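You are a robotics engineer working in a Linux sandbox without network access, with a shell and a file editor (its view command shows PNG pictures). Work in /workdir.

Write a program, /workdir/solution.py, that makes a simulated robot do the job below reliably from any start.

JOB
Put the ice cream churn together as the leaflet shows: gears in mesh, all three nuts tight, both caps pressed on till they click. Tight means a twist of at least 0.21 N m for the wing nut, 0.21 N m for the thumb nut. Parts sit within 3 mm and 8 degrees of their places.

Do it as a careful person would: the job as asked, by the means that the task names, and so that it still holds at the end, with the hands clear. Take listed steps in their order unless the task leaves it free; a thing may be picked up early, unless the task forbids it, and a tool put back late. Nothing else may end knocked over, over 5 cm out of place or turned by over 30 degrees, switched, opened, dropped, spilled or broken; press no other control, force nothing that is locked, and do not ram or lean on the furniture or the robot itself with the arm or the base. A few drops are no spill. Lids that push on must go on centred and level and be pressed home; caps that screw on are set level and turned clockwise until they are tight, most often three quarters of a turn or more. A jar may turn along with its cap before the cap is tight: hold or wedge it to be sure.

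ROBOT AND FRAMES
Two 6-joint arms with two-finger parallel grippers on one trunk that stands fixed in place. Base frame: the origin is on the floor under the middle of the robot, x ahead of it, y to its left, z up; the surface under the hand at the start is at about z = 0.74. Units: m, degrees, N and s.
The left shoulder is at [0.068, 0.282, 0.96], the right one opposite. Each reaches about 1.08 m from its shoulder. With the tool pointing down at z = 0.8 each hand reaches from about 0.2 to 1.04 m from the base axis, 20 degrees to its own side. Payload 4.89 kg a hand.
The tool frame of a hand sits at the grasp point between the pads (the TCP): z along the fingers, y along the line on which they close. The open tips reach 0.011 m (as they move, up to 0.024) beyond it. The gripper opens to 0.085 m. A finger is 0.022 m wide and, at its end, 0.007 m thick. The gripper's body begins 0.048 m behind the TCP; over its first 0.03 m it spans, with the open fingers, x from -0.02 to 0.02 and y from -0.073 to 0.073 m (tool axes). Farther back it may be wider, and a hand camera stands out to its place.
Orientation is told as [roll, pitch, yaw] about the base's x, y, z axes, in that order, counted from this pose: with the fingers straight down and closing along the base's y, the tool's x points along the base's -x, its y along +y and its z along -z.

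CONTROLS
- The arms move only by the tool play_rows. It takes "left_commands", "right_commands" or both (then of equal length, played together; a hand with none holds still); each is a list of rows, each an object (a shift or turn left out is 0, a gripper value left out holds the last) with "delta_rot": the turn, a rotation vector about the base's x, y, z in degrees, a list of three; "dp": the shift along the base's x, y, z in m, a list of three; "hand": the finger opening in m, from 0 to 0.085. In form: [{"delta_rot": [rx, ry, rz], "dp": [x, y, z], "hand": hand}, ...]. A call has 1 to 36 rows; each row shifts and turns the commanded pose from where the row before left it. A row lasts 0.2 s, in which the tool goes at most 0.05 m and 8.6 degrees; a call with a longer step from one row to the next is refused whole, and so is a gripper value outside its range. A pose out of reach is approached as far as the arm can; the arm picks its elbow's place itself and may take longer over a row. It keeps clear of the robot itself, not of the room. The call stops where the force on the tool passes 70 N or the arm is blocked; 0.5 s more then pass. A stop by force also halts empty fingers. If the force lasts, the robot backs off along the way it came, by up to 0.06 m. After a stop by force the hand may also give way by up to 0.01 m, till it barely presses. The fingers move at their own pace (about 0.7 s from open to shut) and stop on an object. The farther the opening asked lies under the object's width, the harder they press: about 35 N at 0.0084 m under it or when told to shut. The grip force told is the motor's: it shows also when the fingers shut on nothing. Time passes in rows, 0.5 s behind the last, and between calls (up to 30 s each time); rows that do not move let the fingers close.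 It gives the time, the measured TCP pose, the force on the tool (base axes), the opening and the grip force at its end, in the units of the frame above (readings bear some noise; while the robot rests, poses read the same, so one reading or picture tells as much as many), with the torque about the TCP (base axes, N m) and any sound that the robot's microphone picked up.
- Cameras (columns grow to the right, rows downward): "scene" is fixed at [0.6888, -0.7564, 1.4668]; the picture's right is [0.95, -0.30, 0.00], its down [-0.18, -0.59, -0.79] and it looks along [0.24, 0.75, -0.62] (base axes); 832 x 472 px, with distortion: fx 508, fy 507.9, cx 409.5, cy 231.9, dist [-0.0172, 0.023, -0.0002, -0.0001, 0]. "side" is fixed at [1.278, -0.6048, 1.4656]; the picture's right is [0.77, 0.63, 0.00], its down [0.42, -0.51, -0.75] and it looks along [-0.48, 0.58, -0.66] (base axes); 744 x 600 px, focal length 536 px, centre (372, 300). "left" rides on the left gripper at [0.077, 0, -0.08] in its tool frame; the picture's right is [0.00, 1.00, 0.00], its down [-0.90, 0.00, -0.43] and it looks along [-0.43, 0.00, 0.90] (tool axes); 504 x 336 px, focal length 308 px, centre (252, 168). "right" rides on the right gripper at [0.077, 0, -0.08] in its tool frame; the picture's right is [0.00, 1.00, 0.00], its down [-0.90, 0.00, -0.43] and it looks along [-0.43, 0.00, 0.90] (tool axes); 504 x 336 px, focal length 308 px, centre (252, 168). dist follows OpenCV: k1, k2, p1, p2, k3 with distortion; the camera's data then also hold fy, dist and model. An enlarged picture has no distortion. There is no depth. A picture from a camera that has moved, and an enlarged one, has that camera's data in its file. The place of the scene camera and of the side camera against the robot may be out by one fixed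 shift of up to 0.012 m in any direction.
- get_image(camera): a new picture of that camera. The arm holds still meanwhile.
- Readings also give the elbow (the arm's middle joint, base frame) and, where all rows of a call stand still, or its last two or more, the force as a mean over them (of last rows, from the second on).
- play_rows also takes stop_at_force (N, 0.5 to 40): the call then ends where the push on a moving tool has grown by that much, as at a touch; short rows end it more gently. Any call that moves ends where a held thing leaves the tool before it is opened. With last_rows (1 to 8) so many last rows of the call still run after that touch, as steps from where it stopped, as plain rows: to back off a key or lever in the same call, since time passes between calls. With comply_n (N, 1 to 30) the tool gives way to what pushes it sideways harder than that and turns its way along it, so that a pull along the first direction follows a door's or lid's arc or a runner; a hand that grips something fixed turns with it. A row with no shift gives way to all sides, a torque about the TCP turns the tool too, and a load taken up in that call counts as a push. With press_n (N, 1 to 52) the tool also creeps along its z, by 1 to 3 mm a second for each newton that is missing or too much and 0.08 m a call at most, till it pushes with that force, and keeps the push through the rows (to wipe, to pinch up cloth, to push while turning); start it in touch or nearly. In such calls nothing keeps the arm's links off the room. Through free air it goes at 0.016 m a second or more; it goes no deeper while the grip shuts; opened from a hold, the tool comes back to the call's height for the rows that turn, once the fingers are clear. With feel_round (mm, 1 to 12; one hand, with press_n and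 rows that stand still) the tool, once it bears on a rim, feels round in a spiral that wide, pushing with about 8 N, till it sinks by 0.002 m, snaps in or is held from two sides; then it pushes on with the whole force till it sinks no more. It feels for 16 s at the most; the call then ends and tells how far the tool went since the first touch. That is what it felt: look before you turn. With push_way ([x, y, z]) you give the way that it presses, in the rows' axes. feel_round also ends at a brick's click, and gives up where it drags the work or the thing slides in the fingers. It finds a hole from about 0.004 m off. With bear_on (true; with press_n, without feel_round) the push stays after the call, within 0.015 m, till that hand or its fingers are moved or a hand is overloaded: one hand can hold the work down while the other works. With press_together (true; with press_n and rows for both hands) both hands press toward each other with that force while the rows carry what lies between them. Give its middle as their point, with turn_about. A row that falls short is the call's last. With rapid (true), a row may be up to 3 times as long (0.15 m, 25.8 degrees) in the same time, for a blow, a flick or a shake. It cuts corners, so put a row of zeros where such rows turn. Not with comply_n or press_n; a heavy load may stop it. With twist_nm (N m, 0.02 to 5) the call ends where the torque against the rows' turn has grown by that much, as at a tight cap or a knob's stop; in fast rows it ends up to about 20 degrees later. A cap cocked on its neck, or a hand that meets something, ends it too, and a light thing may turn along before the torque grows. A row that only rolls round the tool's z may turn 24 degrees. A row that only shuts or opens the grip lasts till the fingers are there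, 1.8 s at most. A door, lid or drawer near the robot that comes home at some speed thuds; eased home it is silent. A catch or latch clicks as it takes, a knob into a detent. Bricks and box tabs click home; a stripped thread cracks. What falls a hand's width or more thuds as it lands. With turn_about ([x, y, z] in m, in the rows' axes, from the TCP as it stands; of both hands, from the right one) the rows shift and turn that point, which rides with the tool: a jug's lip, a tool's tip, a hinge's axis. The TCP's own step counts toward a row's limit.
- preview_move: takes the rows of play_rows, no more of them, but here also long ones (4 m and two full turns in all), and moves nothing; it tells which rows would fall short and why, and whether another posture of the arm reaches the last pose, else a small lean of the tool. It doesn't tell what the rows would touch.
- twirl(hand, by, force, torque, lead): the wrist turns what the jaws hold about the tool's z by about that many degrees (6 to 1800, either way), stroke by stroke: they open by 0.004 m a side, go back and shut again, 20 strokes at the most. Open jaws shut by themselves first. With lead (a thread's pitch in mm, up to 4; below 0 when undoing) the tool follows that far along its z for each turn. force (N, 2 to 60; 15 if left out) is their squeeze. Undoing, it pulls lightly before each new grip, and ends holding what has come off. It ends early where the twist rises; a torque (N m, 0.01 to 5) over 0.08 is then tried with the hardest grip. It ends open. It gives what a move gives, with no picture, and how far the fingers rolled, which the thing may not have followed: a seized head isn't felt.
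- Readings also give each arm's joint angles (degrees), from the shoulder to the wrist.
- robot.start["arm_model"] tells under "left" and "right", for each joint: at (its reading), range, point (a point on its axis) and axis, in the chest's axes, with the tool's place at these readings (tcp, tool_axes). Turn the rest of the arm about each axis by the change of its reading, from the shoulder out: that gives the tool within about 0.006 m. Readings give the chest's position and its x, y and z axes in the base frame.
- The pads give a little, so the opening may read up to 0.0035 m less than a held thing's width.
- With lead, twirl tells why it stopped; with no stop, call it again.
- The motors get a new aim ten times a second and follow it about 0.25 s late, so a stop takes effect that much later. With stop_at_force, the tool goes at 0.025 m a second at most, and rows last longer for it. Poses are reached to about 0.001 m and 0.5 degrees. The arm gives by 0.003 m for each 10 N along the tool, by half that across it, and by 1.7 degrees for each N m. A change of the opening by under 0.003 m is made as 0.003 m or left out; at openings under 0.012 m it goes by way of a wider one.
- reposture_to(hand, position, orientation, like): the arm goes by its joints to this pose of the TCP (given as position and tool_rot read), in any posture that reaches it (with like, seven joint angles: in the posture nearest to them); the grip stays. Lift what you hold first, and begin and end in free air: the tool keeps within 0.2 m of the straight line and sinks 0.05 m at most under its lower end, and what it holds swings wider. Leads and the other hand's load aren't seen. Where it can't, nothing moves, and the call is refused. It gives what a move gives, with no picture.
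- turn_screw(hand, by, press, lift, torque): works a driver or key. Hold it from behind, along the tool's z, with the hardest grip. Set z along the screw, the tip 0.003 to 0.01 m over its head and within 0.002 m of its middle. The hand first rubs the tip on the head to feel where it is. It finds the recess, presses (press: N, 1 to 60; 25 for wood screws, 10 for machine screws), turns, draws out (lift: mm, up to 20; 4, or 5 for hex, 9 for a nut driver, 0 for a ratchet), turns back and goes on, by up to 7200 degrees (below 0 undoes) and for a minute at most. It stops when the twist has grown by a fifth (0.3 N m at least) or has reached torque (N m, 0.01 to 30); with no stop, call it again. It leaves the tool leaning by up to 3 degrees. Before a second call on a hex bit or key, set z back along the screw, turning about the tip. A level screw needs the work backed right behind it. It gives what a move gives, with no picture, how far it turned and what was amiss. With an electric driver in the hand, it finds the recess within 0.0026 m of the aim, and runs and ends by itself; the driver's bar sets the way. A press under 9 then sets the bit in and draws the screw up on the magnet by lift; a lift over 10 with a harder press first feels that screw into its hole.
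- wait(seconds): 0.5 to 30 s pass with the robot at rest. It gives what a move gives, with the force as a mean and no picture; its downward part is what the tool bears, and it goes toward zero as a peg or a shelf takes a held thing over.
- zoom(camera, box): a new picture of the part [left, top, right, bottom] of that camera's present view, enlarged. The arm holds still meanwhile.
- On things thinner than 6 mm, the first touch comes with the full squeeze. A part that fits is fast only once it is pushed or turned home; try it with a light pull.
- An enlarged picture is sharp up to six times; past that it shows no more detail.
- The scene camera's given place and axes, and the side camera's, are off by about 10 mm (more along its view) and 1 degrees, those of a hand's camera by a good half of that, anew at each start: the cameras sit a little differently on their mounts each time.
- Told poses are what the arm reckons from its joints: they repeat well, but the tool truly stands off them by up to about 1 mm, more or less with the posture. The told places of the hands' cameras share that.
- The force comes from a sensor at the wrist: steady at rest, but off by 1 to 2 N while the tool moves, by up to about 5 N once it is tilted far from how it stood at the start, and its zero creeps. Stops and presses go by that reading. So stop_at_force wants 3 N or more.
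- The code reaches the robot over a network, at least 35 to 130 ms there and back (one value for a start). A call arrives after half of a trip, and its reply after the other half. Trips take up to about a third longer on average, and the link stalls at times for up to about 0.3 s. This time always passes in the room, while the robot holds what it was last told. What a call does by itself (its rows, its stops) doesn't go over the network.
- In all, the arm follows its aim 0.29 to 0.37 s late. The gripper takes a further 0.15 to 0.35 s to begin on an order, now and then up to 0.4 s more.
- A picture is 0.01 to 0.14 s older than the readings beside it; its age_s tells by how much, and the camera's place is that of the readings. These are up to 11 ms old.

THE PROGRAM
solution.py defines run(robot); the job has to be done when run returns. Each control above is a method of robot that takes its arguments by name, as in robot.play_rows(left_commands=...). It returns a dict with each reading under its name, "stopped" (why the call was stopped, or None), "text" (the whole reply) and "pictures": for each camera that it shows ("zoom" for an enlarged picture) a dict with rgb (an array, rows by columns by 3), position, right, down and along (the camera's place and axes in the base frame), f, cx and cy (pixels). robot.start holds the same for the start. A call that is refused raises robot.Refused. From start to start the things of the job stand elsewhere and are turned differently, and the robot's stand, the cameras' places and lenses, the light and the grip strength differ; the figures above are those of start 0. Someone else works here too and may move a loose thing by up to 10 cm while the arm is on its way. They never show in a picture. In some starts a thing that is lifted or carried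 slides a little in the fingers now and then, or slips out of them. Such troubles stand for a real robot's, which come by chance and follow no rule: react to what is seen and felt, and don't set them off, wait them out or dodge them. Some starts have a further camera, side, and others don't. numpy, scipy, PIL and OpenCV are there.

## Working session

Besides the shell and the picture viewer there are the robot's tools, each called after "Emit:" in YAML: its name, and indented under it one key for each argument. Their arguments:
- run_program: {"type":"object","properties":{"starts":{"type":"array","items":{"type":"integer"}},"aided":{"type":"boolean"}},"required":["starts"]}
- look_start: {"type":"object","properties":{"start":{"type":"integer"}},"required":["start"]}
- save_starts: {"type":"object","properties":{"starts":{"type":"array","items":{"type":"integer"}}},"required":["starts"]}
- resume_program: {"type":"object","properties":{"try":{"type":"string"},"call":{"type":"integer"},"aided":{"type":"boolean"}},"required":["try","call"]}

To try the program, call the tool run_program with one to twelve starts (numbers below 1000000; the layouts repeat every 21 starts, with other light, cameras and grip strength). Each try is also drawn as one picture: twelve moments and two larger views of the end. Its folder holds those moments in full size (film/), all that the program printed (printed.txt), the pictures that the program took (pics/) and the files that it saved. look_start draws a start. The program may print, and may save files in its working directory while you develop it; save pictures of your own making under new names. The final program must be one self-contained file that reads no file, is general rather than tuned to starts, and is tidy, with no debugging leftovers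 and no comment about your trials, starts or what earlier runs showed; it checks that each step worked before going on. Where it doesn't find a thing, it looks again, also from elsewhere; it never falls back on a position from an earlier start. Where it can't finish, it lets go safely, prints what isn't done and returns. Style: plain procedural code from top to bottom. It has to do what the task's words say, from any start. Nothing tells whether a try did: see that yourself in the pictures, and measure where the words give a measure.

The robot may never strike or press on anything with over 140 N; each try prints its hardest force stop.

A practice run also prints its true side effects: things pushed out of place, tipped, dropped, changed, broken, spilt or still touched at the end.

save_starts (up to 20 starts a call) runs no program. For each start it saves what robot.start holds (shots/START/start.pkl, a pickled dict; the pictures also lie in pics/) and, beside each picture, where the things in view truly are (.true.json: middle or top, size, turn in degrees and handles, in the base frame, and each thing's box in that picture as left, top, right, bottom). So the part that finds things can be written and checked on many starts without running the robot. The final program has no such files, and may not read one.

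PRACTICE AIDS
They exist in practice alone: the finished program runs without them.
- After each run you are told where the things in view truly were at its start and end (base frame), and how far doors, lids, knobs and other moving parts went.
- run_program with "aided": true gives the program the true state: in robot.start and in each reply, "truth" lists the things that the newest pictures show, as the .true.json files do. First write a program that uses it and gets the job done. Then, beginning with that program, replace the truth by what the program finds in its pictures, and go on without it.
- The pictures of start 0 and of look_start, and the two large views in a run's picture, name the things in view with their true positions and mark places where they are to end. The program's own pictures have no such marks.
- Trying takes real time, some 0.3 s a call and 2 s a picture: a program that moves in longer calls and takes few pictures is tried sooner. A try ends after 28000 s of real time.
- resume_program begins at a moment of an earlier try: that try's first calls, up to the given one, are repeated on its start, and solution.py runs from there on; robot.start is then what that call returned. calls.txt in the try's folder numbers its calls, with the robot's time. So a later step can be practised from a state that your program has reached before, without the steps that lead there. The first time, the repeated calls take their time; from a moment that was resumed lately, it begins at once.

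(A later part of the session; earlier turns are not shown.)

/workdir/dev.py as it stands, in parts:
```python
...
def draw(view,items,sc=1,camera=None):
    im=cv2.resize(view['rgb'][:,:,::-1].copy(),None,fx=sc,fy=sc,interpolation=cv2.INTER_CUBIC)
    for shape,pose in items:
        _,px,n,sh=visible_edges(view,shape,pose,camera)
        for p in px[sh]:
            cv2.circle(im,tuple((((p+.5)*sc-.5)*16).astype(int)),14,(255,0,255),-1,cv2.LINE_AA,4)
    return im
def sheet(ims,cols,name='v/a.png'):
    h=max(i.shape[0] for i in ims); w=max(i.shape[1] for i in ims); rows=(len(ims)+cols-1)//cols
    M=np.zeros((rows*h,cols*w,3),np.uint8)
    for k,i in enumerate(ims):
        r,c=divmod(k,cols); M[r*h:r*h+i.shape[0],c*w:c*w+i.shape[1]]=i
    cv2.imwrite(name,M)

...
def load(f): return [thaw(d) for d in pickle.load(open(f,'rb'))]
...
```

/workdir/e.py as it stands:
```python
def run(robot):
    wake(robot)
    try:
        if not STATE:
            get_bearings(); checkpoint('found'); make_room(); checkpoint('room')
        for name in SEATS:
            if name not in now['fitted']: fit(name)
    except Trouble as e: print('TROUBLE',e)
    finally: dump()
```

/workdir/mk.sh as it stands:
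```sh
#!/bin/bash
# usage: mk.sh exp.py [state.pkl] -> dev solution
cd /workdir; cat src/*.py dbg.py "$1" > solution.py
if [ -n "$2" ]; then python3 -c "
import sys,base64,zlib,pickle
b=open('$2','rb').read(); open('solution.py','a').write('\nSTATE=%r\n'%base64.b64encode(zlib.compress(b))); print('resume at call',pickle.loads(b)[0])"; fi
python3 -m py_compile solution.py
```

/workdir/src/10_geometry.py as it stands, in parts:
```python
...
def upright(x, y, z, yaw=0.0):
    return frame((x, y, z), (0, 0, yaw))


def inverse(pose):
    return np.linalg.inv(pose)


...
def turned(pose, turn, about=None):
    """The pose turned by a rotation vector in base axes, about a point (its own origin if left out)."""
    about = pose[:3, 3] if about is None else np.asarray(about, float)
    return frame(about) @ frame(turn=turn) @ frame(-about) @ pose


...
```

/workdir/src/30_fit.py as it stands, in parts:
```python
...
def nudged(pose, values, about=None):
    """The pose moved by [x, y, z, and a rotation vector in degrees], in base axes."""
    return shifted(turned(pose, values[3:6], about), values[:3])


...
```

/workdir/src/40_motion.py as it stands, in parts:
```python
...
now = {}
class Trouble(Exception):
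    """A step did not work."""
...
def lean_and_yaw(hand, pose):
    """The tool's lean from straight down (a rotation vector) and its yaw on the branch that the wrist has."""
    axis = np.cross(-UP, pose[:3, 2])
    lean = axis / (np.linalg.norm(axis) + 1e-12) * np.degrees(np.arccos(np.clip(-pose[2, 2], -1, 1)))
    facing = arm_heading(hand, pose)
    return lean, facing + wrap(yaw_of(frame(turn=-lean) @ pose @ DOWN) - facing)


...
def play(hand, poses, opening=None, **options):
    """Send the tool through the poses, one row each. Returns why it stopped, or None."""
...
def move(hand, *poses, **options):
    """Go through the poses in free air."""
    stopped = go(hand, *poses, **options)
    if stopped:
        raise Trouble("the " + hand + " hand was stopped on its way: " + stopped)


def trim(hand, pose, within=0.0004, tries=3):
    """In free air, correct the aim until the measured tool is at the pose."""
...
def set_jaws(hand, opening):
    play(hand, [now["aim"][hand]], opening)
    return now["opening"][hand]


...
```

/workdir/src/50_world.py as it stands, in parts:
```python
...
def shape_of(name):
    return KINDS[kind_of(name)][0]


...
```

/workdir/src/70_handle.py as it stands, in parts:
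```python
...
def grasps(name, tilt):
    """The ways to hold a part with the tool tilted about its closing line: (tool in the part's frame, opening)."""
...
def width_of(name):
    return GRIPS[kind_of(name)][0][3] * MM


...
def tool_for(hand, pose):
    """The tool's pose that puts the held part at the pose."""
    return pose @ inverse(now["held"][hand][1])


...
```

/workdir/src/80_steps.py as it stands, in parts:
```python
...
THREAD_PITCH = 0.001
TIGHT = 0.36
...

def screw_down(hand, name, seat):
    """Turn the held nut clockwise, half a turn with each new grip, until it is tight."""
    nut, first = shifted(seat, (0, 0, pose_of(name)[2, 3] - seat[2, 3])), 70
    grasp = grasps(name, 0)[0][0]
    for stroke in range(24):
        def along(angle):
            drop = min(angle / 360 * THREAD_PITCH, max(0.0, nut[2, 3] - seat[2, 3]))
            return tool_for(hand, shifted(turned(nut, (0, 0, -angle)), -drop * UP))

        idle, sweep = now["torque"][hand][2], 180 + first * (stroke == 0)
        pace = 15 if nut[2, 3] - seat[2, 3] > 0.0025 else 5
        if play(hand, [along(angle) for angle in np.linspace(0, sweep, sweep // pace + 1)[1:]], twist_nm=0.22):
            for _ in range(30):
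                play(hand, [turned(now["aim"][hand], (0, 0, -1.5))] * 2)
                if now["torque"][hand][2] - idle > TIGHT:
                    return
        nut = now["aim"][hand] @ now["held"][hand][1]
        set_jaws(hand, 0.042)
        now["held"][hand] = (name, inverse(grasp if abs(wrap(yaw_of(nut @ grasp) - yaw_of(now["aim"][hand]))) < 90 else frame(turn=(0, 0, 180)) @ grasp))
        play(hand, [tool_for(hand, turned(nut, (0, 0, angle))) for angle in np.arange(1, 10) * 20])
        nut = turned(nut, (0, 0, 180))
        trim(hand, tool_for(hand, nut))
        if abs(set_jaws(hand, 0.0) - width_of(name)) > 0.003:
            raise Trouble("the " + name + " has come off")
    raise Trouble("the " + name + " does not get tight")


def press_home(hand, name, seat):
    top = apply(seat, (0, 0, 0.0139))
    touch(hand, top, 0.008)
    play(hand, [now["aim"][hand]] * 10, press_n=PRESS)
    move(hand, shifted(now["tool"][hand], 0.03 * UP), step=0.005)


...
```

```bash
cd /workdir && python3 - <<'EOF'
s=open('src/80_steps.py').read()
i=s.index('def screw_down('); j=s.index('def press_home(')
s=s[:i]+'''def tighten(hand, idle):
    """Turn the held nut on in small steps. Returns whether the twist rose to tight."""
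    twists = []
    while len(twists) < 34 and (len(twists) < 3 or np.mean(twists[-3:]) < TIGHT):
        play(hand, [turned(now["aim"][hand], (0, 0, -1.5))] * 2)
        twists.append(now["torque"][hand][2] - idle)
    print('  twists',np.round(twists,2))
    return np.mean(twists[-3:]) >= TIGHT or np.mean(twists[-8:]) >= 0.8 * TIGHT


def screw_down(hand, name, seat):
    """Turn the held nut clockwise, half a turn with each new grip, until it is tight."""
    idle, sweep, pace = [now["torque"][hand][2]], 250, 8
    for _ in range(24):
        nut = now["aim"][hand] @ now["held"][hand][1]
        loose = max(0.0, nut[2, 3] - seat[2, 3])
        angles = np.linspace(0, sweep, sweep // min(pace, 15 if loose > 0.002 else 6) + 1)[1:]
        path = [nudged(nut, [0, 0, -min(loose, angle / 360 * THREAD_PITCH), 0, 0, -angle]) for angle in angles]
        if play(hand, [tool_for(hand, pose) for pose in path], twist_nm=0.22) and tighten(hand, np.mean(idle)):
            return
        nut = upright(*seat[:2, 3], path[-1][2, 3], lean_and_yaw(hand, now["aim"][hand])[1] + 180)
        set_jaws(hand, 0.042)
        idle.append(now["torque"][hand][2])
        now["held"][hand] = (name, inverse(grasps(name, 0)[0][0]))
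        move(hand, tool_for(hand, nut), angle=pace + 0.5)
        trim(hand, tool_for(hand, nut))
        if abs(set_jaws(hand, 0.0) - width_of(name)) > 0.003:
            raise Trouble("the " + name + " has come off")
        sweep, pace = 180, 20
    raise Trouble("the " + name + " does not get tight")


'''+s[j:]
open('src/80_steps.py','w').write(s)
EOF
./mk.sh e.py
```

```text
(no output)
```

Emit:
run_program:
  starts: [0]

```text
start 0: the program ran to its end; ended at 1652 s after 902 calls; force stops 0; side effects: none; picture: runs/028_start0/film.png
truly, at the start (base frame, m): churn tub middle [0.899, 0.031, 0.826], turned -92.0 degrees; cream can middle [0.916, 0.267, 0.799], turned -94.0 degrees; dasher middle [0.944, 0.412, 0.84], turned -102.0 degrees; scraper slat middle [0.891, 0.449, 0.793], turned -102.0 degrees; scraper slat middle [0.881, 0.4, 0.793], turned -102.0 degrees; can lid middle [0.751, 0.243, 0.752], turned -78.0 degrees; gear frame middle [0.72, 0.021, 0.761], turned -92.0 degrees; large gear middle [0.938, -0.15, 0.749], turned -91.0 degrees; small gear middle [0.973, -0.256, 0.768], turned -89.0 degrees; crank arm middle [0.857, -0.249, 0.768], turned -84.0 degrees; crank grip middle [0.92, -0.323, 0.758], turned -104.0 degrees; wing nut middle [0.781, 0.344, 0.75], turned -104.0 degrees; wing nut middle [0.791, 0.452, 0.75], turned -74.0 degrees; shaft cap middle [0.909, -0.272, 0.747], turned -94.0 degrees; thumb nut middle [0.726, -0.157, 0.748], turned -100.0 degrees; grip cap middle [0.799, -0.312, 0.747], turned -125.0 degrees
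truly, at the end (base frame, m): churn tub middle [0.719, 0.01, 0.826], turned -90.0 degrees; cream can middle [0.718, 0.01, 0.811], turned -123.0 degrees; dasher middle [0.718, 0.01, 0.842], turned -88.0 degrees; scraper slat middle [0.717, 0.042, 0.815], turned 91.0 degrees; scraper slat middle [0.719, -0.023, 0.815], turned 92.0 degrees; can lid middle [0.718, 0.01, 0.877], turned -106.0 degrees; gear frame middle [0.718, 0.01, 0.911], turned -90.0 degrees; large gear middle [0.719, 0.01, 0.909], turned -85.0 degrees; small gear middle [0.717, -0.041, 0.929], turned -91.0 degrees; crank arm middle [0.686, -0.042, 0.964], turned -177.0 degrees; crank grip middle [0.65, -0.045, 0.963], turned -86.0 degrees; wing nut middle [0.719, 0.12, 0.909], turned -70.0 degrees; wing nut middle [0.718, -0.1, 0.909], turned 87.0 degrees; shaft cap middle [0.719, 0.01, 0.925], turned -66.0 degrees; thumb nut middle [0.717, -0.041, 0.954], turned 68.0 degrees; grip cap middle [0.65, -0.044, 0.988], turned -107.0 degrees
 now the measured one
  twists [0.1  0.26 0.26 0.3  0.32 0.3  0.32 0.36 0.34 0.36 0.38 0.38]
  #824 settle3 thumb nut 0.62 [717.7 -41.  947. ] yaw -37.9 lean [ 0.1 -0.2] moved [-0.2 -0.3  0.1] -0.0
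  fitted thumb nut [ 52.7  -1.8 207.2] yaw 51.3 lean [0. 0.]
CHECK thumb nut call 824 t 1525.4 real 2502
  #830 settle3 crank 0.69 [717.6 -41.5 936.6] yaw -176.3 lean [0. 0.] moved [ 0.1 -0.5 -0.1] -1.4
  #834 settle2 grip 0.66 [ 919.4 -323.7  740.7] yaw 0.0 lean [0. 0.] moved [ 0.3 -0.5  0.5] 0.0
  #836 settle1 grip 0.56 [ 919.6 -323.8  740.7] yaw 0.0 lean [0. 0.] moved [ 0.1 -0.1  0. ] 0.0
  #843 slide grip 0.87 [-0.84 -0.04  1.09] [-0.01  0.93  0.  ] op 0.0237
  #846 slide grip 0.89 [-0.54  0.06  1.12] [-0.04  0.99  0.  ] op 0.0237
  #848 play_ {'stop_at_force': 4} r 1566.5 [0.6515, -0.0458, 0.9871] [0.2, 0.4, 18.8] F [-1.6, 0.4, -0.3] T [-0.05, -0.17, 0.07] op 0.0237 34.7 the force
  lowered grip [-0.7 -0.2  0.1] yaw 0.1 lean [-0.1  0.2] tilt 0
  #856 settle3 grip 0.69 [650.9 -46.3 945.5] yaw 18.7 lean [-0.2 -0.9] moved [-0.8 -0.5 -0.1] 0.0
  fitted grip [ 57.  -68.6 205.8] yaw 107.9 lean [0. 0.]
CHECK grip call 856 t 1580.8 real 2547
  #862 settle3 crank 0.38 [716.1 -41.2 936.2] yaw -176.4 lean [0. 0.] moved [-1.5  0.3 -0.5] -0.0
  #866 settle2 grip cap 0.58 [ 798.9 -312.3  741.1] yaw 0.0 lean [0. 0.] moved [ 0.5 -0.1  0.9] 0.0
  #868 settle1 grip cap 0.84 [ 798.8 -312.4  741.1] yaw 0.0 lean [0. 0.] moved [-0.1 -0.1  0. ] 0.0
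  #875 slide grip cap 0.89 [-0.33  0.    0.36] [-0.   -0.31 -0.  ] op 0.0177
  #878 slide grip cap 0.93 [ 0.24  0.08 -0.24] [ 0.  -0.9 -0. ] op 0.0177
  #882 play_ {'stop_at_force': 4} r 1621.8 [0.6502, -0.0453, 1.0158] [0.4, 0.3, 18.2] F [-1.0, 0.8, -1.4] T [-0.09, -0.13, 0.05] op 0.0177 34.9 the force
  #887 play_ {'stop_at_force': 4} r 1626.8 [0.6504, -0.0456, 1.0102] [0.5, 0.5, 18.2] F [-1.7, 0.8, 1.1] T [-0.09, -0.13, 0.07] op 0.0177 35.1 the force
  lowered grip cap [ 0.4 -0.4 -0.4] yaw -0.1 lean [0.2 0.2] tilt 1
  #894 play_ {'stop_at_force': 4} r 1634.5 [0.65, -0.0455, 1.02] [0.2, 0.1, 18.2] F [-1.0, 0.3, 1.1] T [0.0, -0.12, 0.06] op 0.0 24.9 the force
  #895 NEWS play_rows ['heard: snap']
  #895 play_ {'press_n': 48} r 1637.2 [0.6481, -0.0449, 1.0167] [0.3, -0.6, 18.2] F [-12.1, -2.1, 46.9] T [-0.1, 0.14, 0.03] op 0.0 24.7 
  #902 settle3 grip cap 0.74 [650.  -44.4 982.1] yaw 18.6 lean [ 0.2 -1.5] moved [-0.3  0.9 -0.1] 0.0
  fitted grip cap [ 55.1 -69.5 242.3] yaw 107.8 lean [0. 0.]
CHECK grip cap call 902 t 1651.5 real 2619
```

```bash
cd /workdir
grep -v -E "spot|stop_at_force': 4" runs/028_start0/printed.txt | cut -c1-175 | head -150
```

```text
  calib left [-2.1 -1.1 17.1] yaw 0.6 lean [-0.3 -0.6] table 740.25 seen 738.87
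  calib right [ 0.6 -4.3 11.8] yaw 0.4 lean [0.5 0.1] table 740.05 seen 738.13
CHECK found call 60 t 109.4 real 136
  #64 settle2 frame 0.91 [719.6  20.8 740.5] yaw -91.9 lean [0. 0.] moved [-0.7 -0.5  0.3] 0.0
  #66 settle1 frame 0.86 [719.9  20.6 740.5] yaw -91.9 lean [0. 0.] moved [ 0.3 -0.2  0. ] -0.0
  #73 slide frame 0.87 [-0.62  0.03 -0.38] [ 0.01 -0.94 -0.04] op 0.04
  #76 slide frame 0.84 [-0.74 -0.09 -0.48] [ 0.01 -0.96 -0.19] op 0.04
  lowered frame [-0.2  0.2  0.4] yaw -0.0 lean [ 0.  -0.2] tilt 0
  #84 settle1 tub 0.93 [898.8  32.1 740.3] yaw -91.8 lean [0. 0.] moved [-0.3  0.5  0.1] 0.1
  #86 settle1 tub 0.93 [899.6  32.4 740.3] yaw -97.6 lean [0. 0.] moved [0.7 0.3 0. ] -5.8
  #96 settle2 tub 0.93 [719.6  10.7 739.6] yaw -89.9 lean [0. 0.] moved [-0.   1.5 -0.8] 0.0
CHECK room call 96 t 210.9 real 222
  #102 settle3 tub 0.86 [719.2  10.6 739.9] yaw -89.8 lean [0. 0.] moved [-0.4 -0.   0.3] 0.1
  #106 settle2 can 0.71 [916.4 268.  739.5] yaw 0.0 lean [0. 0.] moved [ 0.   0.3 -0.6] 0.0
  #108 settle1 can 0.72 [916.  268.2 739.5] yaw 0.0 lean [0. 0.] moved [-0.5  0.2  0. ] 0.0
  #115 slide can 0.91 [ 0.09 -0.04 -0.34] [ 0.03 -0.16 -0.  ] op 0.0047
  #118 slide can 0.99 [ 0.19 -0.06 -0.61] [ 0.07 -0.25 -0.01] op 0.0047
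  lowered can [-0.3 -0.3 -0.6] yaw 0.0 lean [0.1 0. ] tilt 0
  #128 settle3 can 0.83 [719.    9.6 752.1] yaw -29.8 lean [-0.2 -0.1] moved [-0.1 -1.  -0.3] 0.0
  fitted can [ 1.  -0.1 12.2] yaw 60.0 lean [0. 0.]
CHECK can call 128 t 267.2 real 261
  #134 settle3 can 0.78 [719.2   9.7 752. ] yaw -29.8 lean [0. 0.] moved [ 0.2  0.1 -0.1] 0.0
  #138 settle2 dasher 0.81 [944.2 413.6 755.7] yaw -102.1 lean [0. 0.] moved [0.3 0.4 0.6] -0.1
  #140 settle1 dasher 0.94 [944.  413.2 755.7] yaw -102.0 lean [0. 0.] moved [-0.2 -0.3  0. ] 0.1
  #147 slide dasher 0.97 [-0.27 -0.02  0.83] [-0.03 -0.12 -0.02] op 0.0099
  #150 slide dasher 0.97 [-0.27  0.02  0.82] [ 0.01 -0.09 -0.13] op 0.0099
  lowered dasher [ 0.2 -0.2  1. ] yaw 0.1 lean [-0.1 -0.1] tilt 0
  #161 settle3 dasher 0.88 [719.5   9.2 756.6] yaw -89.7 lean [-0.1 -0. ] moved [ 0.3 -0.5  0.2] 0.1
  fitted dasher [ 1.4  0.3 16.7] yaw 0.1 lean [0. 0.]
CHECK dasher call 161 t 328.4 real 302
  #167 settle3 dasher 0.91 [719.6   9.3 756.5] yaw -89.7 lean [0. 0.] moved [ 0.   0.1 -0.1] 0.0
  #171 settle2 slat 1 0.59 [880.6 401.7 748.2] yaw -102.4 lean [0. 0.] moved [-1.3  1.   0.1] -0.4
  #173 settle1 slat 1 0.81 [880.5 400.1 748.2] yaw -103.0 lean [0. 0.] moved [-0.2 -1.6  0. ] -0.7
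  #177 slide slat 1 0.90 [ 0.17  0.   -0.12] [-0.   -0.38  0.  ] op 0.006
  #180 slide slat 1 0.94 [ 0.19 -0.09 -0.43] [ 0.03 -0.61  0.01] op 0.006
  lowered slat 1 [-0.5 -0.1  0.7] yaw -0.0 lean [ 0.2 -0.1] tilt 0
  #199 settle3 slat 1 0.69 [720.2 -23.8 769.4] yaw 90.4 lean [-0.2 -0.4] moved [ 0.4 -1.1  0.4] 0.1
  fitted slat 1 [34.4  0.9 29.5] yaw -179.8 lean [0. 0.]
CHECK slat 1 call 199 t 393.9 real 352
  #205 settle3 dasher 0.89 [719.2   9.1 756.1] yaw -89.6 lean [0. 0.] moved [-0.4 -0.2 -0.4] 0.1
  #209 settle2 slat 2 0.57 [890.9 449.8 747. ] yaw -101.8 lean [0. 0.] moved [-1.4  0.2 -1.1] 0.2
  #211 settle1 slat 2 0.82 [890.8 449.6 747. ] yaw -102.1 lean [0. 0.] moved [-0.1 -0.2  0. ] -0.3
  #216 slide slat 2 0.85 [ 0.08  0.01 -0.11] [ 0.01 -0.08  0.01] op 0.006
  #219 slide slat 2 0.87 [ 0.18 -0.11 -0.13] [ 0.05 -0.19 -0.  ] op 0.006
  lowered slat 2 [-0.1  0.1  0.1] yaw 0.3 lean [-0.1  0.2] tilt 0
  #232 settle3 slat 2 0.86 [718.7  41.6 768.7] yaw 90.4 lean [ 0.3 -0.3] moved [-0.2  0.5  0.1] 0.0
  fitted slat 2 [-31.   -0.3  28.8] yaw -179.8 lean [0. 0.]
CHECK slat 2 call 232 t 448.0 real 391
  #238 settle3 dasher 0.56 [719.2   9.6 756.8] yaw -87.7 lean [0. 0.] moved [0.1 0.5 0.6] 1.9
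  #242 settle2 lid 0.87 [751.6 244.4 739.9] yaw 0.0 lean [0. 0.] moved [-0.   0.7 -0.3] 0.0
  #244 settle1 lid 0.91 [751.1 244.6 739.9] yaw 0.0 lean [0. 0.] moved [-0.6  0.2  0. ] 0.0
  #251 slide lid 0.74 [ 0.3  -0.08 -0.25] [ 0.07 -0.24  0.  ] op 0.0281
  #254 slide lid 0.85 [ 0.4  -0.03 -0.25] [0.07 0.   0.  ] op 0.0281
  lowered lid [-0.6  0.4  0.4] yaw -0.2 lean [-0.1 -0.1] tilt 0
  #279 settle3 lid 0.86 [719.1   9.7 865.6] yaw -27.7 lean [-1.2 -1.1] moved [-0.1  0.1  0.9] 0.0
  fitted lid [  0.9  -0.1 125.7] yaw 62.1 lean [0. 0.]
CHECK lid call 279 t 516.2 real 445
  #292 settle6 tub 0.38 [718.9   9.7 739.9] yaw -89.9 lean [0. 0.] moved [-0.2 -1.   0. ] -0.1
  #296 settle2 frame 0.87 [ 659.9 -326.2  740.2] yaw 90.2 lean [0. 0.] moved [ 0.1 -1.  -0.3] 0.3
  #298 settle1 frame 0.82 [ 659.8 -326.6  740.2] yaw 90.2 lean [0. 0.] moved [-0.1 -0.4  0. ] -0.0
  #305 slide frame 0.82 [-0.04 -0.02 -0.88] [-0.01 -0.93  0.01] op 0.04
  #308 slide frame 0.82 [ 0.31  0.12 -1.11] [ 0.01 -0.84  0.09] op 0.04
  lowered frame [ 0.4 -0.2  0.3] yaw -0.2 lean [-0.  -0.1] tilt 0
  #321 settle3 frame 0.81 [718.1   8.8 890.1] yaw -90.1 lean [0.2 0.2] moved [-0.8 -0.9  0.2] -0.2
  fitted frame [  0.9  -0.8 150.2] yaw -0.2 lean [0. 0.]
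CHECK frame call 321 t 591.7 real 499
  #328 settle3 tub 0.46 [717.3  11.  739.6] yaw -91.1 lean [0. 0.] moved [-1.7  1.3 -0.3] -1.1
  #332 settle2 wing nut 1 0.59 [781.5 345.  740. ] yaw 75.9 lean [0. 0.] moved [-0.5 -0.1 -0.1] 0.7
  #334 settle1 wing nut 1 0.80 [781.4 344.6 740. ] yaw 75.8 lean [0. 0.] moved [-0.2 -0.5  0. ] -0.1
  #339 slide wing nut 1 0.84 [ 0.33 -0.01 -0.39] [-0.01 -0.31 -0.02] op 0.0161
  #342 slide wing nut 1 0.77 [ 0.04  0.03 -0.22] [-0.02 -0.38 -0.08] op 0.0161
  lowered wing nut 1 [-0.5  0.5 -0.1] yaw 0.3 lean [0.2 0.1] tilt 0
  #409 play_ {'twist_nm': 0.22} l 779.7 [0.7191, 0.1212, 0.9264] [-0.1, -0.3, -83.4] F [0.0, -0.2, 0.2] T [0.05, 0.0, -0.17] op 0.0161 34.7 the torque grew by the amount asked
  twists [0.13 0.15 0.19 0.23 0.25 0.29 0.33 0.39 0.32 0.41]
  #427 settle3 wing nut 1 0.55 [719.3 121.6 900. ] yaw -87.1 lean [ 0.7 -0. ] moved [0.  0.6 0.5] 10.3
  fitted wing nut 1 [-110.6    0.   160.5] yaw 4.0 lean [0. 0.]
CHECK wing nut 1 call 427 t 803.2 real 707
  #433 settle3 tub 0.57 [718.7  11.6 739.8] yaw -89.2 lean [0. 0.] moved [1.5 0.6 0.2] 1.8
  #437 settle2 wing nut 2 0.69 [791.3 453.1 739.6] yaw 106.6 lean [0. 0.] moved [-0.4  0.2 -0.5] 0.9
  #439 settle1 wing nut 2 0.82 [791.9 452.9 739.6] yaw 105.8 lean [0. 0.] moved [ 0.6 -0.1  0. ] -0.8
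  #446 slide wing nut 2 0.80 [ 0.43 -0.02 -0.53] [-0.   -0.14  0.01] op 0.0161
  #449 slide wing nut 2 0.81 [ 0.51  0.09 -0.55] [-0.02 -0.17  0.04] op 0.0161
  lowered wing nut 2 [ 0.4 -0.  -0.6] yaw 0.3 lean [ 0.1 -0.5] tilt 0
  #523 play_ {'twist_nm': 0.22} l 997.4 [0.7201, -0.0977, 0.9267] [-0.1, 0.0, -98.5] F [0.0, 0.3, 0.1] T [0.05, -0.08, -0.17] op 0.0161 35.0 the torque grew by the amount aske
  twists [0.2  0.22 0.24 0.24 0.29 0.26 0.31 0.36 0.36 0.29 0.4  0.28 0.34 0.36 0.4 ]
  #546 settle3 wing nut 2 0.48 [719.  -98.5 899.7] yaw -108.4 lean [1.1 0.8] moved [-1.2 -0.1 -0.1] 11.5
  fitted wing nut 2 [110.1  -1.2 159.9] yaw -19.1 lean [0. 0.]
CHECK wing nut 2 call 546 t 1026.8 real 957
  #553 settle3 dasher 0.61 [718.    9.1 757.3] yaw -84.4 lean [0. 0.] moved [-1.3 -0.5  0.5] 3.3
  #557 settle2 large gear 0.90 [ 938.4 -150.3  740.1] yaw -0.8 lean [0. 0.] moved [ 0.7  0.2 -0. ] -0.0
  #559 settle1 large gear 0.89 [ 937.8 -150.5  740.1] yaw -0.8 lean [0. 0.] moved [-0.5 -0.2  0. ] 0.0
  #564 slide large gear 0.93 [ 0.05 -0.   -0.06] [0.01 0.24 0.01] op 0.0221
  #567 slide large gear 0.85 [-0.12  0.12  0.04] [-0.01  0.25  0.03] op 0.0221
  lowered large gear [ 0.  -0.3 -0.3] yaw 0.0 lean [0.2 0.3] tilt 8
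  #580 settle3 large gear 0.74 [717.9   8.9 900.1] yaw 5.7 lean [-0.  -0.1] moved [-0.1 -0.2 -0.2] 0.1
  fitted large gear [  2.7  -0.9 160.3] yaw 95.0 lean [0. 0.]
CHECK large gear call 580 t 1087.8 real 999
  #586 settle3 frame 0.55 [717.8   9.2 890.5] yaw -90.6 lean [0. 0.] moved [-0.3  0.4  0.4] -0.5
  #590 settle2 small gear 0.71 [ 972.6 -255.8  740.6] yaw 1.2 lean [0. 0.] moved [-0.6  0.6  0.5] -4.7
  #592 settle1 small gear 0.73 [ 972.5 -256.   740.6] yaw 0.9 lean [0. 0.] moved [-0.1 -0.2  0. ] -0.3
  #597 slide small gear 0.79 [-0.17 -0.    0.24] [-0.02  0.52 -0.  ] op 0.0281
  #600 slide small gear 0.75 [-0.29  0.2   0.55] [-0.02  0.66 -0.  ] op 0.0281
  lowered small gear [-0.2 -0.6  0.3] yaw 0.3 lean [-0.4 -0. ] tilt 8
  #613 settle3 small gear 0.68 [717.  -40.7 900.6] yaw 5.4 lean [0.  0.3] moved [-0.3  0.2  0.1] 0.8
  fitted small gear [ 52.3  -2.4 160.8] yaw 94.6 lean [0. 0.]
CHECK small gear call 613 t 1146.8 real 1048
  #619 settle3 dasher 0.60 [718.2   9.  757.6] yaw -77.8 lean [0. 0.] moved [ 0.2 -0.1  0.3] 6.6
  #623 settle2 shaft cap 0.67 [ 908.5 -272.2  740.9] yaw 0.0 lean [0. 0.] moved [-0.7 -0.   0.7] 0.0
  #625 settle1 shaft cap 0.82 [ 908.7 -272.4  740.9] yaw 0.0 lean [0. 0.] moved [ 0.2 -0.3  0. ] 0.0
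  #632 slide shaft cap 0.90 [ 0.    0.01 -0.  ] [ 0.03 -0.11  0.  ] op 0.0177
  #635 slide shaft cap 0.90 [ 0.22 -0.05 -0.44] [ 0.08 -1.04  0.  ] op 0.0177
  lowered shaft cap [ 0.   0.7 -0.4] yaw -0.1 lean [ 0.3 -0.1] tilt 1
  #648 NEWS play_rows ['heard: snap']
  #648 play_ {'press_n': 48} r 1203.0 [0.7192, 0.0087, 0.9557] [0.2, -0.7, 12.6] F [-4.3, -1.8, 46.5] T [-0.17, 0.04, 0.04] op 0.0 25.1 
  #655 settle3 shaft cap 0.80 [718.2   9.5 919.2] yaw 27.2 lean [ 0.2 -0. ] moved [0.  0.5 0.6] -0.0
  fitted shaft cap [  2.1  -0.6 179.4] yaw 116.4 lean [0. 0.]
CHECK shaft cap call 655 t 1216.6 real 1111
  #661 settle3 small gear 0.71 [717.3 -40.7 900.4] yaw 5.1 lean [0. 0.] moved [ 0.3 -0.1 -0.2] -0.3
  #665 settle2 crank 0.90 [ 853.6 -218.9  740.9] yaw -83.6 lean [0. 0.] moved [0.2 0.  0.7] -0.2
  #667 settle1 crank 0.93 [ 853.9 -218.9  740.9] yaw -83.6 lean [0. 0.] moved [0.3 0.1 0. ] 0.0
  #672 slide crank 0.91 [0.05 0.   0.03] [-0.03  0.07  0.02] op 0.0299
  #675 slide crank 0.82 [0.47 0.03 0.07] [-0.07  0.35 -0.03] op 0.0299
  lowered crank [-0.4 -0.1 -0.1] yaw -0.2 lean [ 0.3 -0. ] tilt 0
  #691 settle3 crank 0.79 [717.5 -41.  936.7] yaw -175.0 lean [-0.3 -0.2] moved [ 0.2 -0.3  0. ] -0.1
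  fitted crank [ 52.6  -2.  196.9] yaw -85.7 lean [0. 0.]
CHECK crank call 691 t 1278.8 real 1260
  #697 settle3 small gear 0.62 [717.9 -40.8 900.6] yaw 4.9 lean [0. 0.] moved [ 0.6 -0.   0.2] -0.2
  #701 settle2 thumb nut 0.51 [ 726.2 -157.3  740.3] yaw 0.0 lean [0. 0.] moved [-0.7 -0.1  0.2] 0.0
  #703 settle1 thumb nut 0.58 [ 727.  -157.4  740.3] yaw 0.0 lean [0. 0.] moved [ 0.9 -0.1  0. ] 0.0
  #710 slide thumb nut 0.56 [-0.41 -0.    0.8 ] [ 0.01 -0.41  0.  ] op 0.0268
  #713 slide thumb nut 0.62 [-0.78  0.27  0.49] [ 0.   -0.64  0.01] op 0.0268
  lowered thumb nut [ 0.3 -0.8 -0. ] yaw 0.1 lean [0.5 0.4] tilt 16
  #801 play_ {'twist_nm': 0.22} r 1492.0 [0.7176, -0.0407, 0.974] [0.0, -0.3, -21.2] F [-1.0, 2.7, -0.6] T [-0.11, -0.22, -0.2] op 0.0265 34.4 the torque grew by the amount as
  twists [0.1  0.26 0.26 0.3  0.32 0.3  0.32 0.36 0.34 0.36 0.38 0.38]
  #824 settle3 thumb nut 0.62 [717.7 -41.  947. ] yaw -37.9 lean [ 0.1 -0.2] moved [-0.2 -0.3  0.1] -0.0
  fitted thumb nut [ 52.7  -1.8 207.2] yaw 51.3 lean [0. 0.]
CHECK thumb nut call 824 t 1525.4 real 2502
  #830 settle3 crank 0.69 [717.6 -41.5 936.6] yaw -176.3 lean [0. 0.] moved [ 0.1 -0.5 -0.1] -1.4
  #834 settle2 grip 0.66 [ 919.4 -323.7  740.7] yaw 0.0 lean [0. 0.] moved [ 0.3 -0.5  0.5] 0.0
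  #836 settle1 grip 0.56 [ 919.6 -323.8  740.7] yaw 0.0 lean [0. 0.] moved [ 0.1 -0.1  0. ] 0.0
  #843 slide grip 0.87 [-0.84 -0.04  1.09] [-0.01  0.93  0.  ] op 0.0237
  #846 slide grip 0.89 [-0.54  0.06  1.12] [-0.04  0.99  0.  ] op 0.0237
  lowered grip [-0.7 -0.2  0.1] yaw 0.1 lean [-0.1  0.2] tilt 0
  #856 settle3 grip 0.69 [650.9 -46.3 945.5] yaw 18.7 lean [-0.2 -0.9] moved [-0.8 -0.5 -0.1] 0.0
  fitted grip [ 57.  -68.6 205.8] yaw 107.9 lean [0. 0.]
CHECK grip call 856 t 1580.8 real 2547
  #862 settle3 crank 0.38 [716.1 -41.2 936.2] yaw -176.4 lean [0. 0.] moved [-1.5  0.3 -0.5] -0.0
  #866 settle2 grip cap 0.58 [ 798.9 -312.3  741.1] yaw 0.0 lean [0. 0.] moved [ 0.5 -0.1  0.9] 0.0
  #868 settle1 grip cap 0.84 [ 798.8 -312.4  741.1] yaw 0.0 lean [0. 0.] moved [-0.1 -0.1  0. ] 0.0
  #875 slide grip cap 0.89 [-0.33  0.    0.36] [-0.   -0.31 -0.  ] op 0.0177
```

View /workdir/runs/028_start0/film.png

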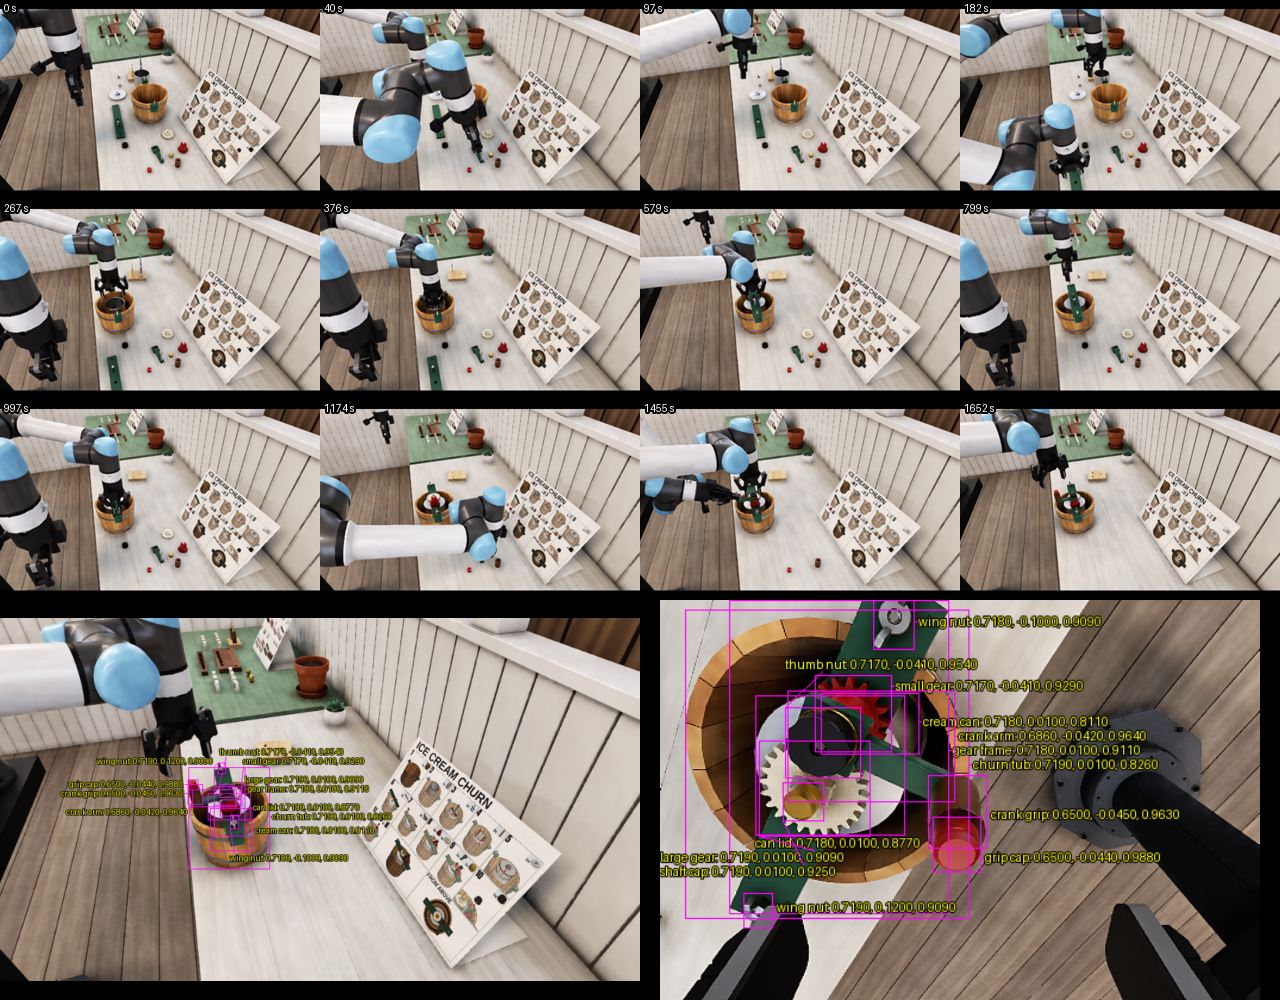

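```bash
cd /workdir && grep -E "stop_at_force': 4|lowered" runs/028_start0/printed.txt | sed -e "s/play_ {'stop_at_force': 4}//" -e 's/ op .*//' | cut -c1-150; python3 - <<'EOF'
exec(open('dev.py').read())
D=load('runs/028_start0/views.pkl')
ims=[]
for call,tag in ((553,'settle dasher'),(292,'settle tub'),(862,'settle crank')):
    for d in [d for d in D if d['call']==call and d['tag']==tag][:3]:
        d['screens']=[(shape_of(n),p) for n,p in d['parts'].items() if n!=d['name']]
        ims.append(draw(d,[(shape_of(d['name']),d['pose'])]))
sheet(ims,3)
EOF
```

```text
  #38  l 66.9 [0.7241, 0.1066, 0.7739] [0.3, 0.0, 0.1] F [-1.3, 0.2, 6.8] T [0.02, 0.12, 0.01]
  #60  r 109.4 [0.7176, -0.0634, 0.7737] [0.0, 0.3, 0.1] F [0.0, 0.5, 0.3] T [-0.06, 0.0, 0.02]
  #80  r 172.8 [0.6602, -0.326, 0.7652] [-0.3, 0.0, -89.8] F [-0.3, 0.3, -2.5] T [-0.04, -0.04, 0.02]
  lowered frame [-0.2  0.2  0.4] yaw -0.0 lean [ 0.  -0.2] tilt 0
  #120  l 252.8 [0.6968, -0.0301, 0.8737] [0.3, -0.3, -29.5] F [0.5, -0.4, -2.2] T [-0.03, 0.12, -0.02]
  lowered can [-0.3 -0.3 -0.6] yaw 0.0 lean [0.1 0. ] tilt 0
  #153  l 313.4 [0.72, 0.0095, 0.8933] [-0.1, 0.0, 0.6] F [0.2, 0.2, 0.2] T [-0.04, 0.02, 0.0]
  lowered dasher [ 0.2 -0.2  1. ] yaw 0.1 lean [-0.1 -0.1] tilt 0
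  #185  l 373.9 [0.7192, -0.0199, 0.871] [0.3, -0.2, -89.5] F [0.4, -0.3, 0.6] T [0.11, 0.05, -0.01]
  #191  l 379.7 [0.7199, -0.0207, 0.867] [-0.2, 0.0, -89.5] F [0.4, -0.2, 0.7] T [0.04, 0.06, 0.0]
  lowered slat 1 [-0.5 -0.1  0.7] yaw -0.0 lean [ 0.2 -0.1] tilt 0
  #224  l 436.0 [0.7187, 0.0384, 0.8664] [0.0, -0.1, -89.1] F [0.5, -0.3, 1.4] T [0.06, 0.08, -0.01]
  lowered slat 2 [-0.1  0.1  0.1] yaw 0.3 lean [-0.1  0.2] tilt 0
  #256  l 487.4 [0.7191, 0.0092, 0.9046] [-0.5, 0.4, -28.2] F [0.7, -0.5, -0.7] T [0.07, 0.1, -0.01]
  #262  l 493.2 [0.7196, 0.0093, 0.9044] [-0.4, -0.1, -28.2] F [1.0, 0.0, -0.6] T [0.03, 0.14, 0.0]
  #268  l 498.9 [0.7193, 0.0106, 0.9045] [-0.5, 0.4, -28.2] F [1.0, -0.7, -0.7] T [0.09, 0.16, -0.01]
  #271  l 502.0 [0.7183, 0.0103, 0.9003] [-0.4, 0.2, -28.2] F [1.0, -0.9, -3.1] T [0.07, 0.03, -0.02]
  lowered lid [-0.6  0.4  0.4] yaw -0.2 lean [-0.1 -0.1] tilt 0
  #313  r 578.6 [0.7184, 0.0095, 0.9138] [0.0, 0.3, 89.7] F [-0.6, 0.5, -2.6] T [-0.07, -0.08, 0.01]
  lowered frame [ 0.4 -0.2  0.3] yaw -0.2 lean [-0.  -0.1] tilt 0
  #347  l 637.9 [0.7199, 0.12, 0.9329] [0.3, 0.0, 126.5] F [0.3, -0.5, 0.3] T [0.05, 0.01, 0.0]
  lowered wing nut 1 [-0.5  0.5 -0.1] yaw 0.3 lean [0.2 0.1] tilt 0
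  #454  l 852.5 [0.7203, -0.0984, 0.9326] [-0.3, 0.2, 111.4] F [0.7, -0.5, 0.5] T [0.07, 0.08, -0.02]
  lowered wing nut 2 [ 0.4 -0.  -0.6] yaw 0.3 lean [ 0.1 -0.5] tilt 0
  #572  r 1074.3 [0.7151, 0.0088, 0.9357] [0.1, -7.6, 5.6] F [-1.5, 0.3, 0.0] T [-0.01, -0.25, 0.06]
  lowered large gear [ 0.  -0.3 -0.3] yaw 0.0 lean [0.2 0.3] tilt 8
  #605  r 1132.1 [0.7152, -0.0413, 0.9441] [-0.4, -8.1, 19.9] F [-0.9, -0.4, -0.3] T [0.07, -0.19, 0.04]
  lowered small gear [-0.2 -0.6  0.3] yaw 0.3 lean [-0.4 -0. ] tilt 8
  #640  r 1192.6 [0.718, 0.0097, 0.9475] [0.5, 0.2, 12.1] F [-1.1, -0.2, 0.0] T [0.01, -0.14, 0.05]
  lowered shaft cap [ 0.   0.7 -0.4] yaw -0.1 lean [ 0.3 -0.1] tilt 1
  #647  r 1200.3 [0.7189, 0.0086, 0.9571] [-0.2, 0.0, 12.1] F [-1.3, 0.1, 0.7] T [0.0, -0.16, 0.05]
  #680  r 1256.7 [0.7173, -0.0404, 0.9618] [-0.4, 0.1, 4.8] F [-1.3, -0.1, -0.2] T [0.0, -0.21, 0.05]
  lowered crank [-0.4 -0.1 -0.1] yaw -0.2 lean [ 0.3 -0. ] tilt 0
  #718  r 1332.2 [0.7124, -0.0397, 0.9846] [-0.2, 15.5, 162.7] F [-1.8, 0.3, -0.5] T [0.04, -0.27, 0.06]
  #724  r 1337.9 [0.7136, -0.0404, 0.9857] [-0.1, 15.6, 163.2] F [-1.9, 0.2, -1.2] T [0.07, -0.26, 0.06]
  #730  r 1343.7 [0.7117, -0.0384, 0.9814] [0.4, 16.2, 163.4] F [-1.6, -0.4, -0.3] T [0.07, -0.32, 0.07]
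  lowered thumb nut [ 0.3 -0.8 -0. ] yaw 0.1 lean [0.5 0.4] tilt 16
  #848  r 1566.5 [0.6515, -0.0458, 0.9871] [0.2, 0.4, 18.8] F [-1.6, 0.4, -0.3] T [-0.05, -0.17, 0.07]
  lowered grip [-0.7 -0.2  0.1] yaw 0.1 lean [-0.1  0.2] tilt 0
  #882  r 1621.8 [0.6502, -0.0453, 1.0158] [0.4, 0.3, 18.2] F [-1.0, 0.8, -1.4] T [-0.09, -0.13, 0.05]
  #887  r 1626.8 [0.6504, -0.0456, 1.0102] [0.5, 0.5, 18.2] F [-1.7, 0.8, 1.1] T [-0.09, -0.13, 0.07]
  lowered grip cap [ 0.4 -0.4 -0.4] yaw -0.1 lean [0.2 0.2] tilt 1
  #894  r 1634.5 [0.65, -0.0455, 1.02] [0.2, 0.1, 18.2] F [-1.0, 0.3, 1.1] T [0.0, -0.12, 0.06]
```

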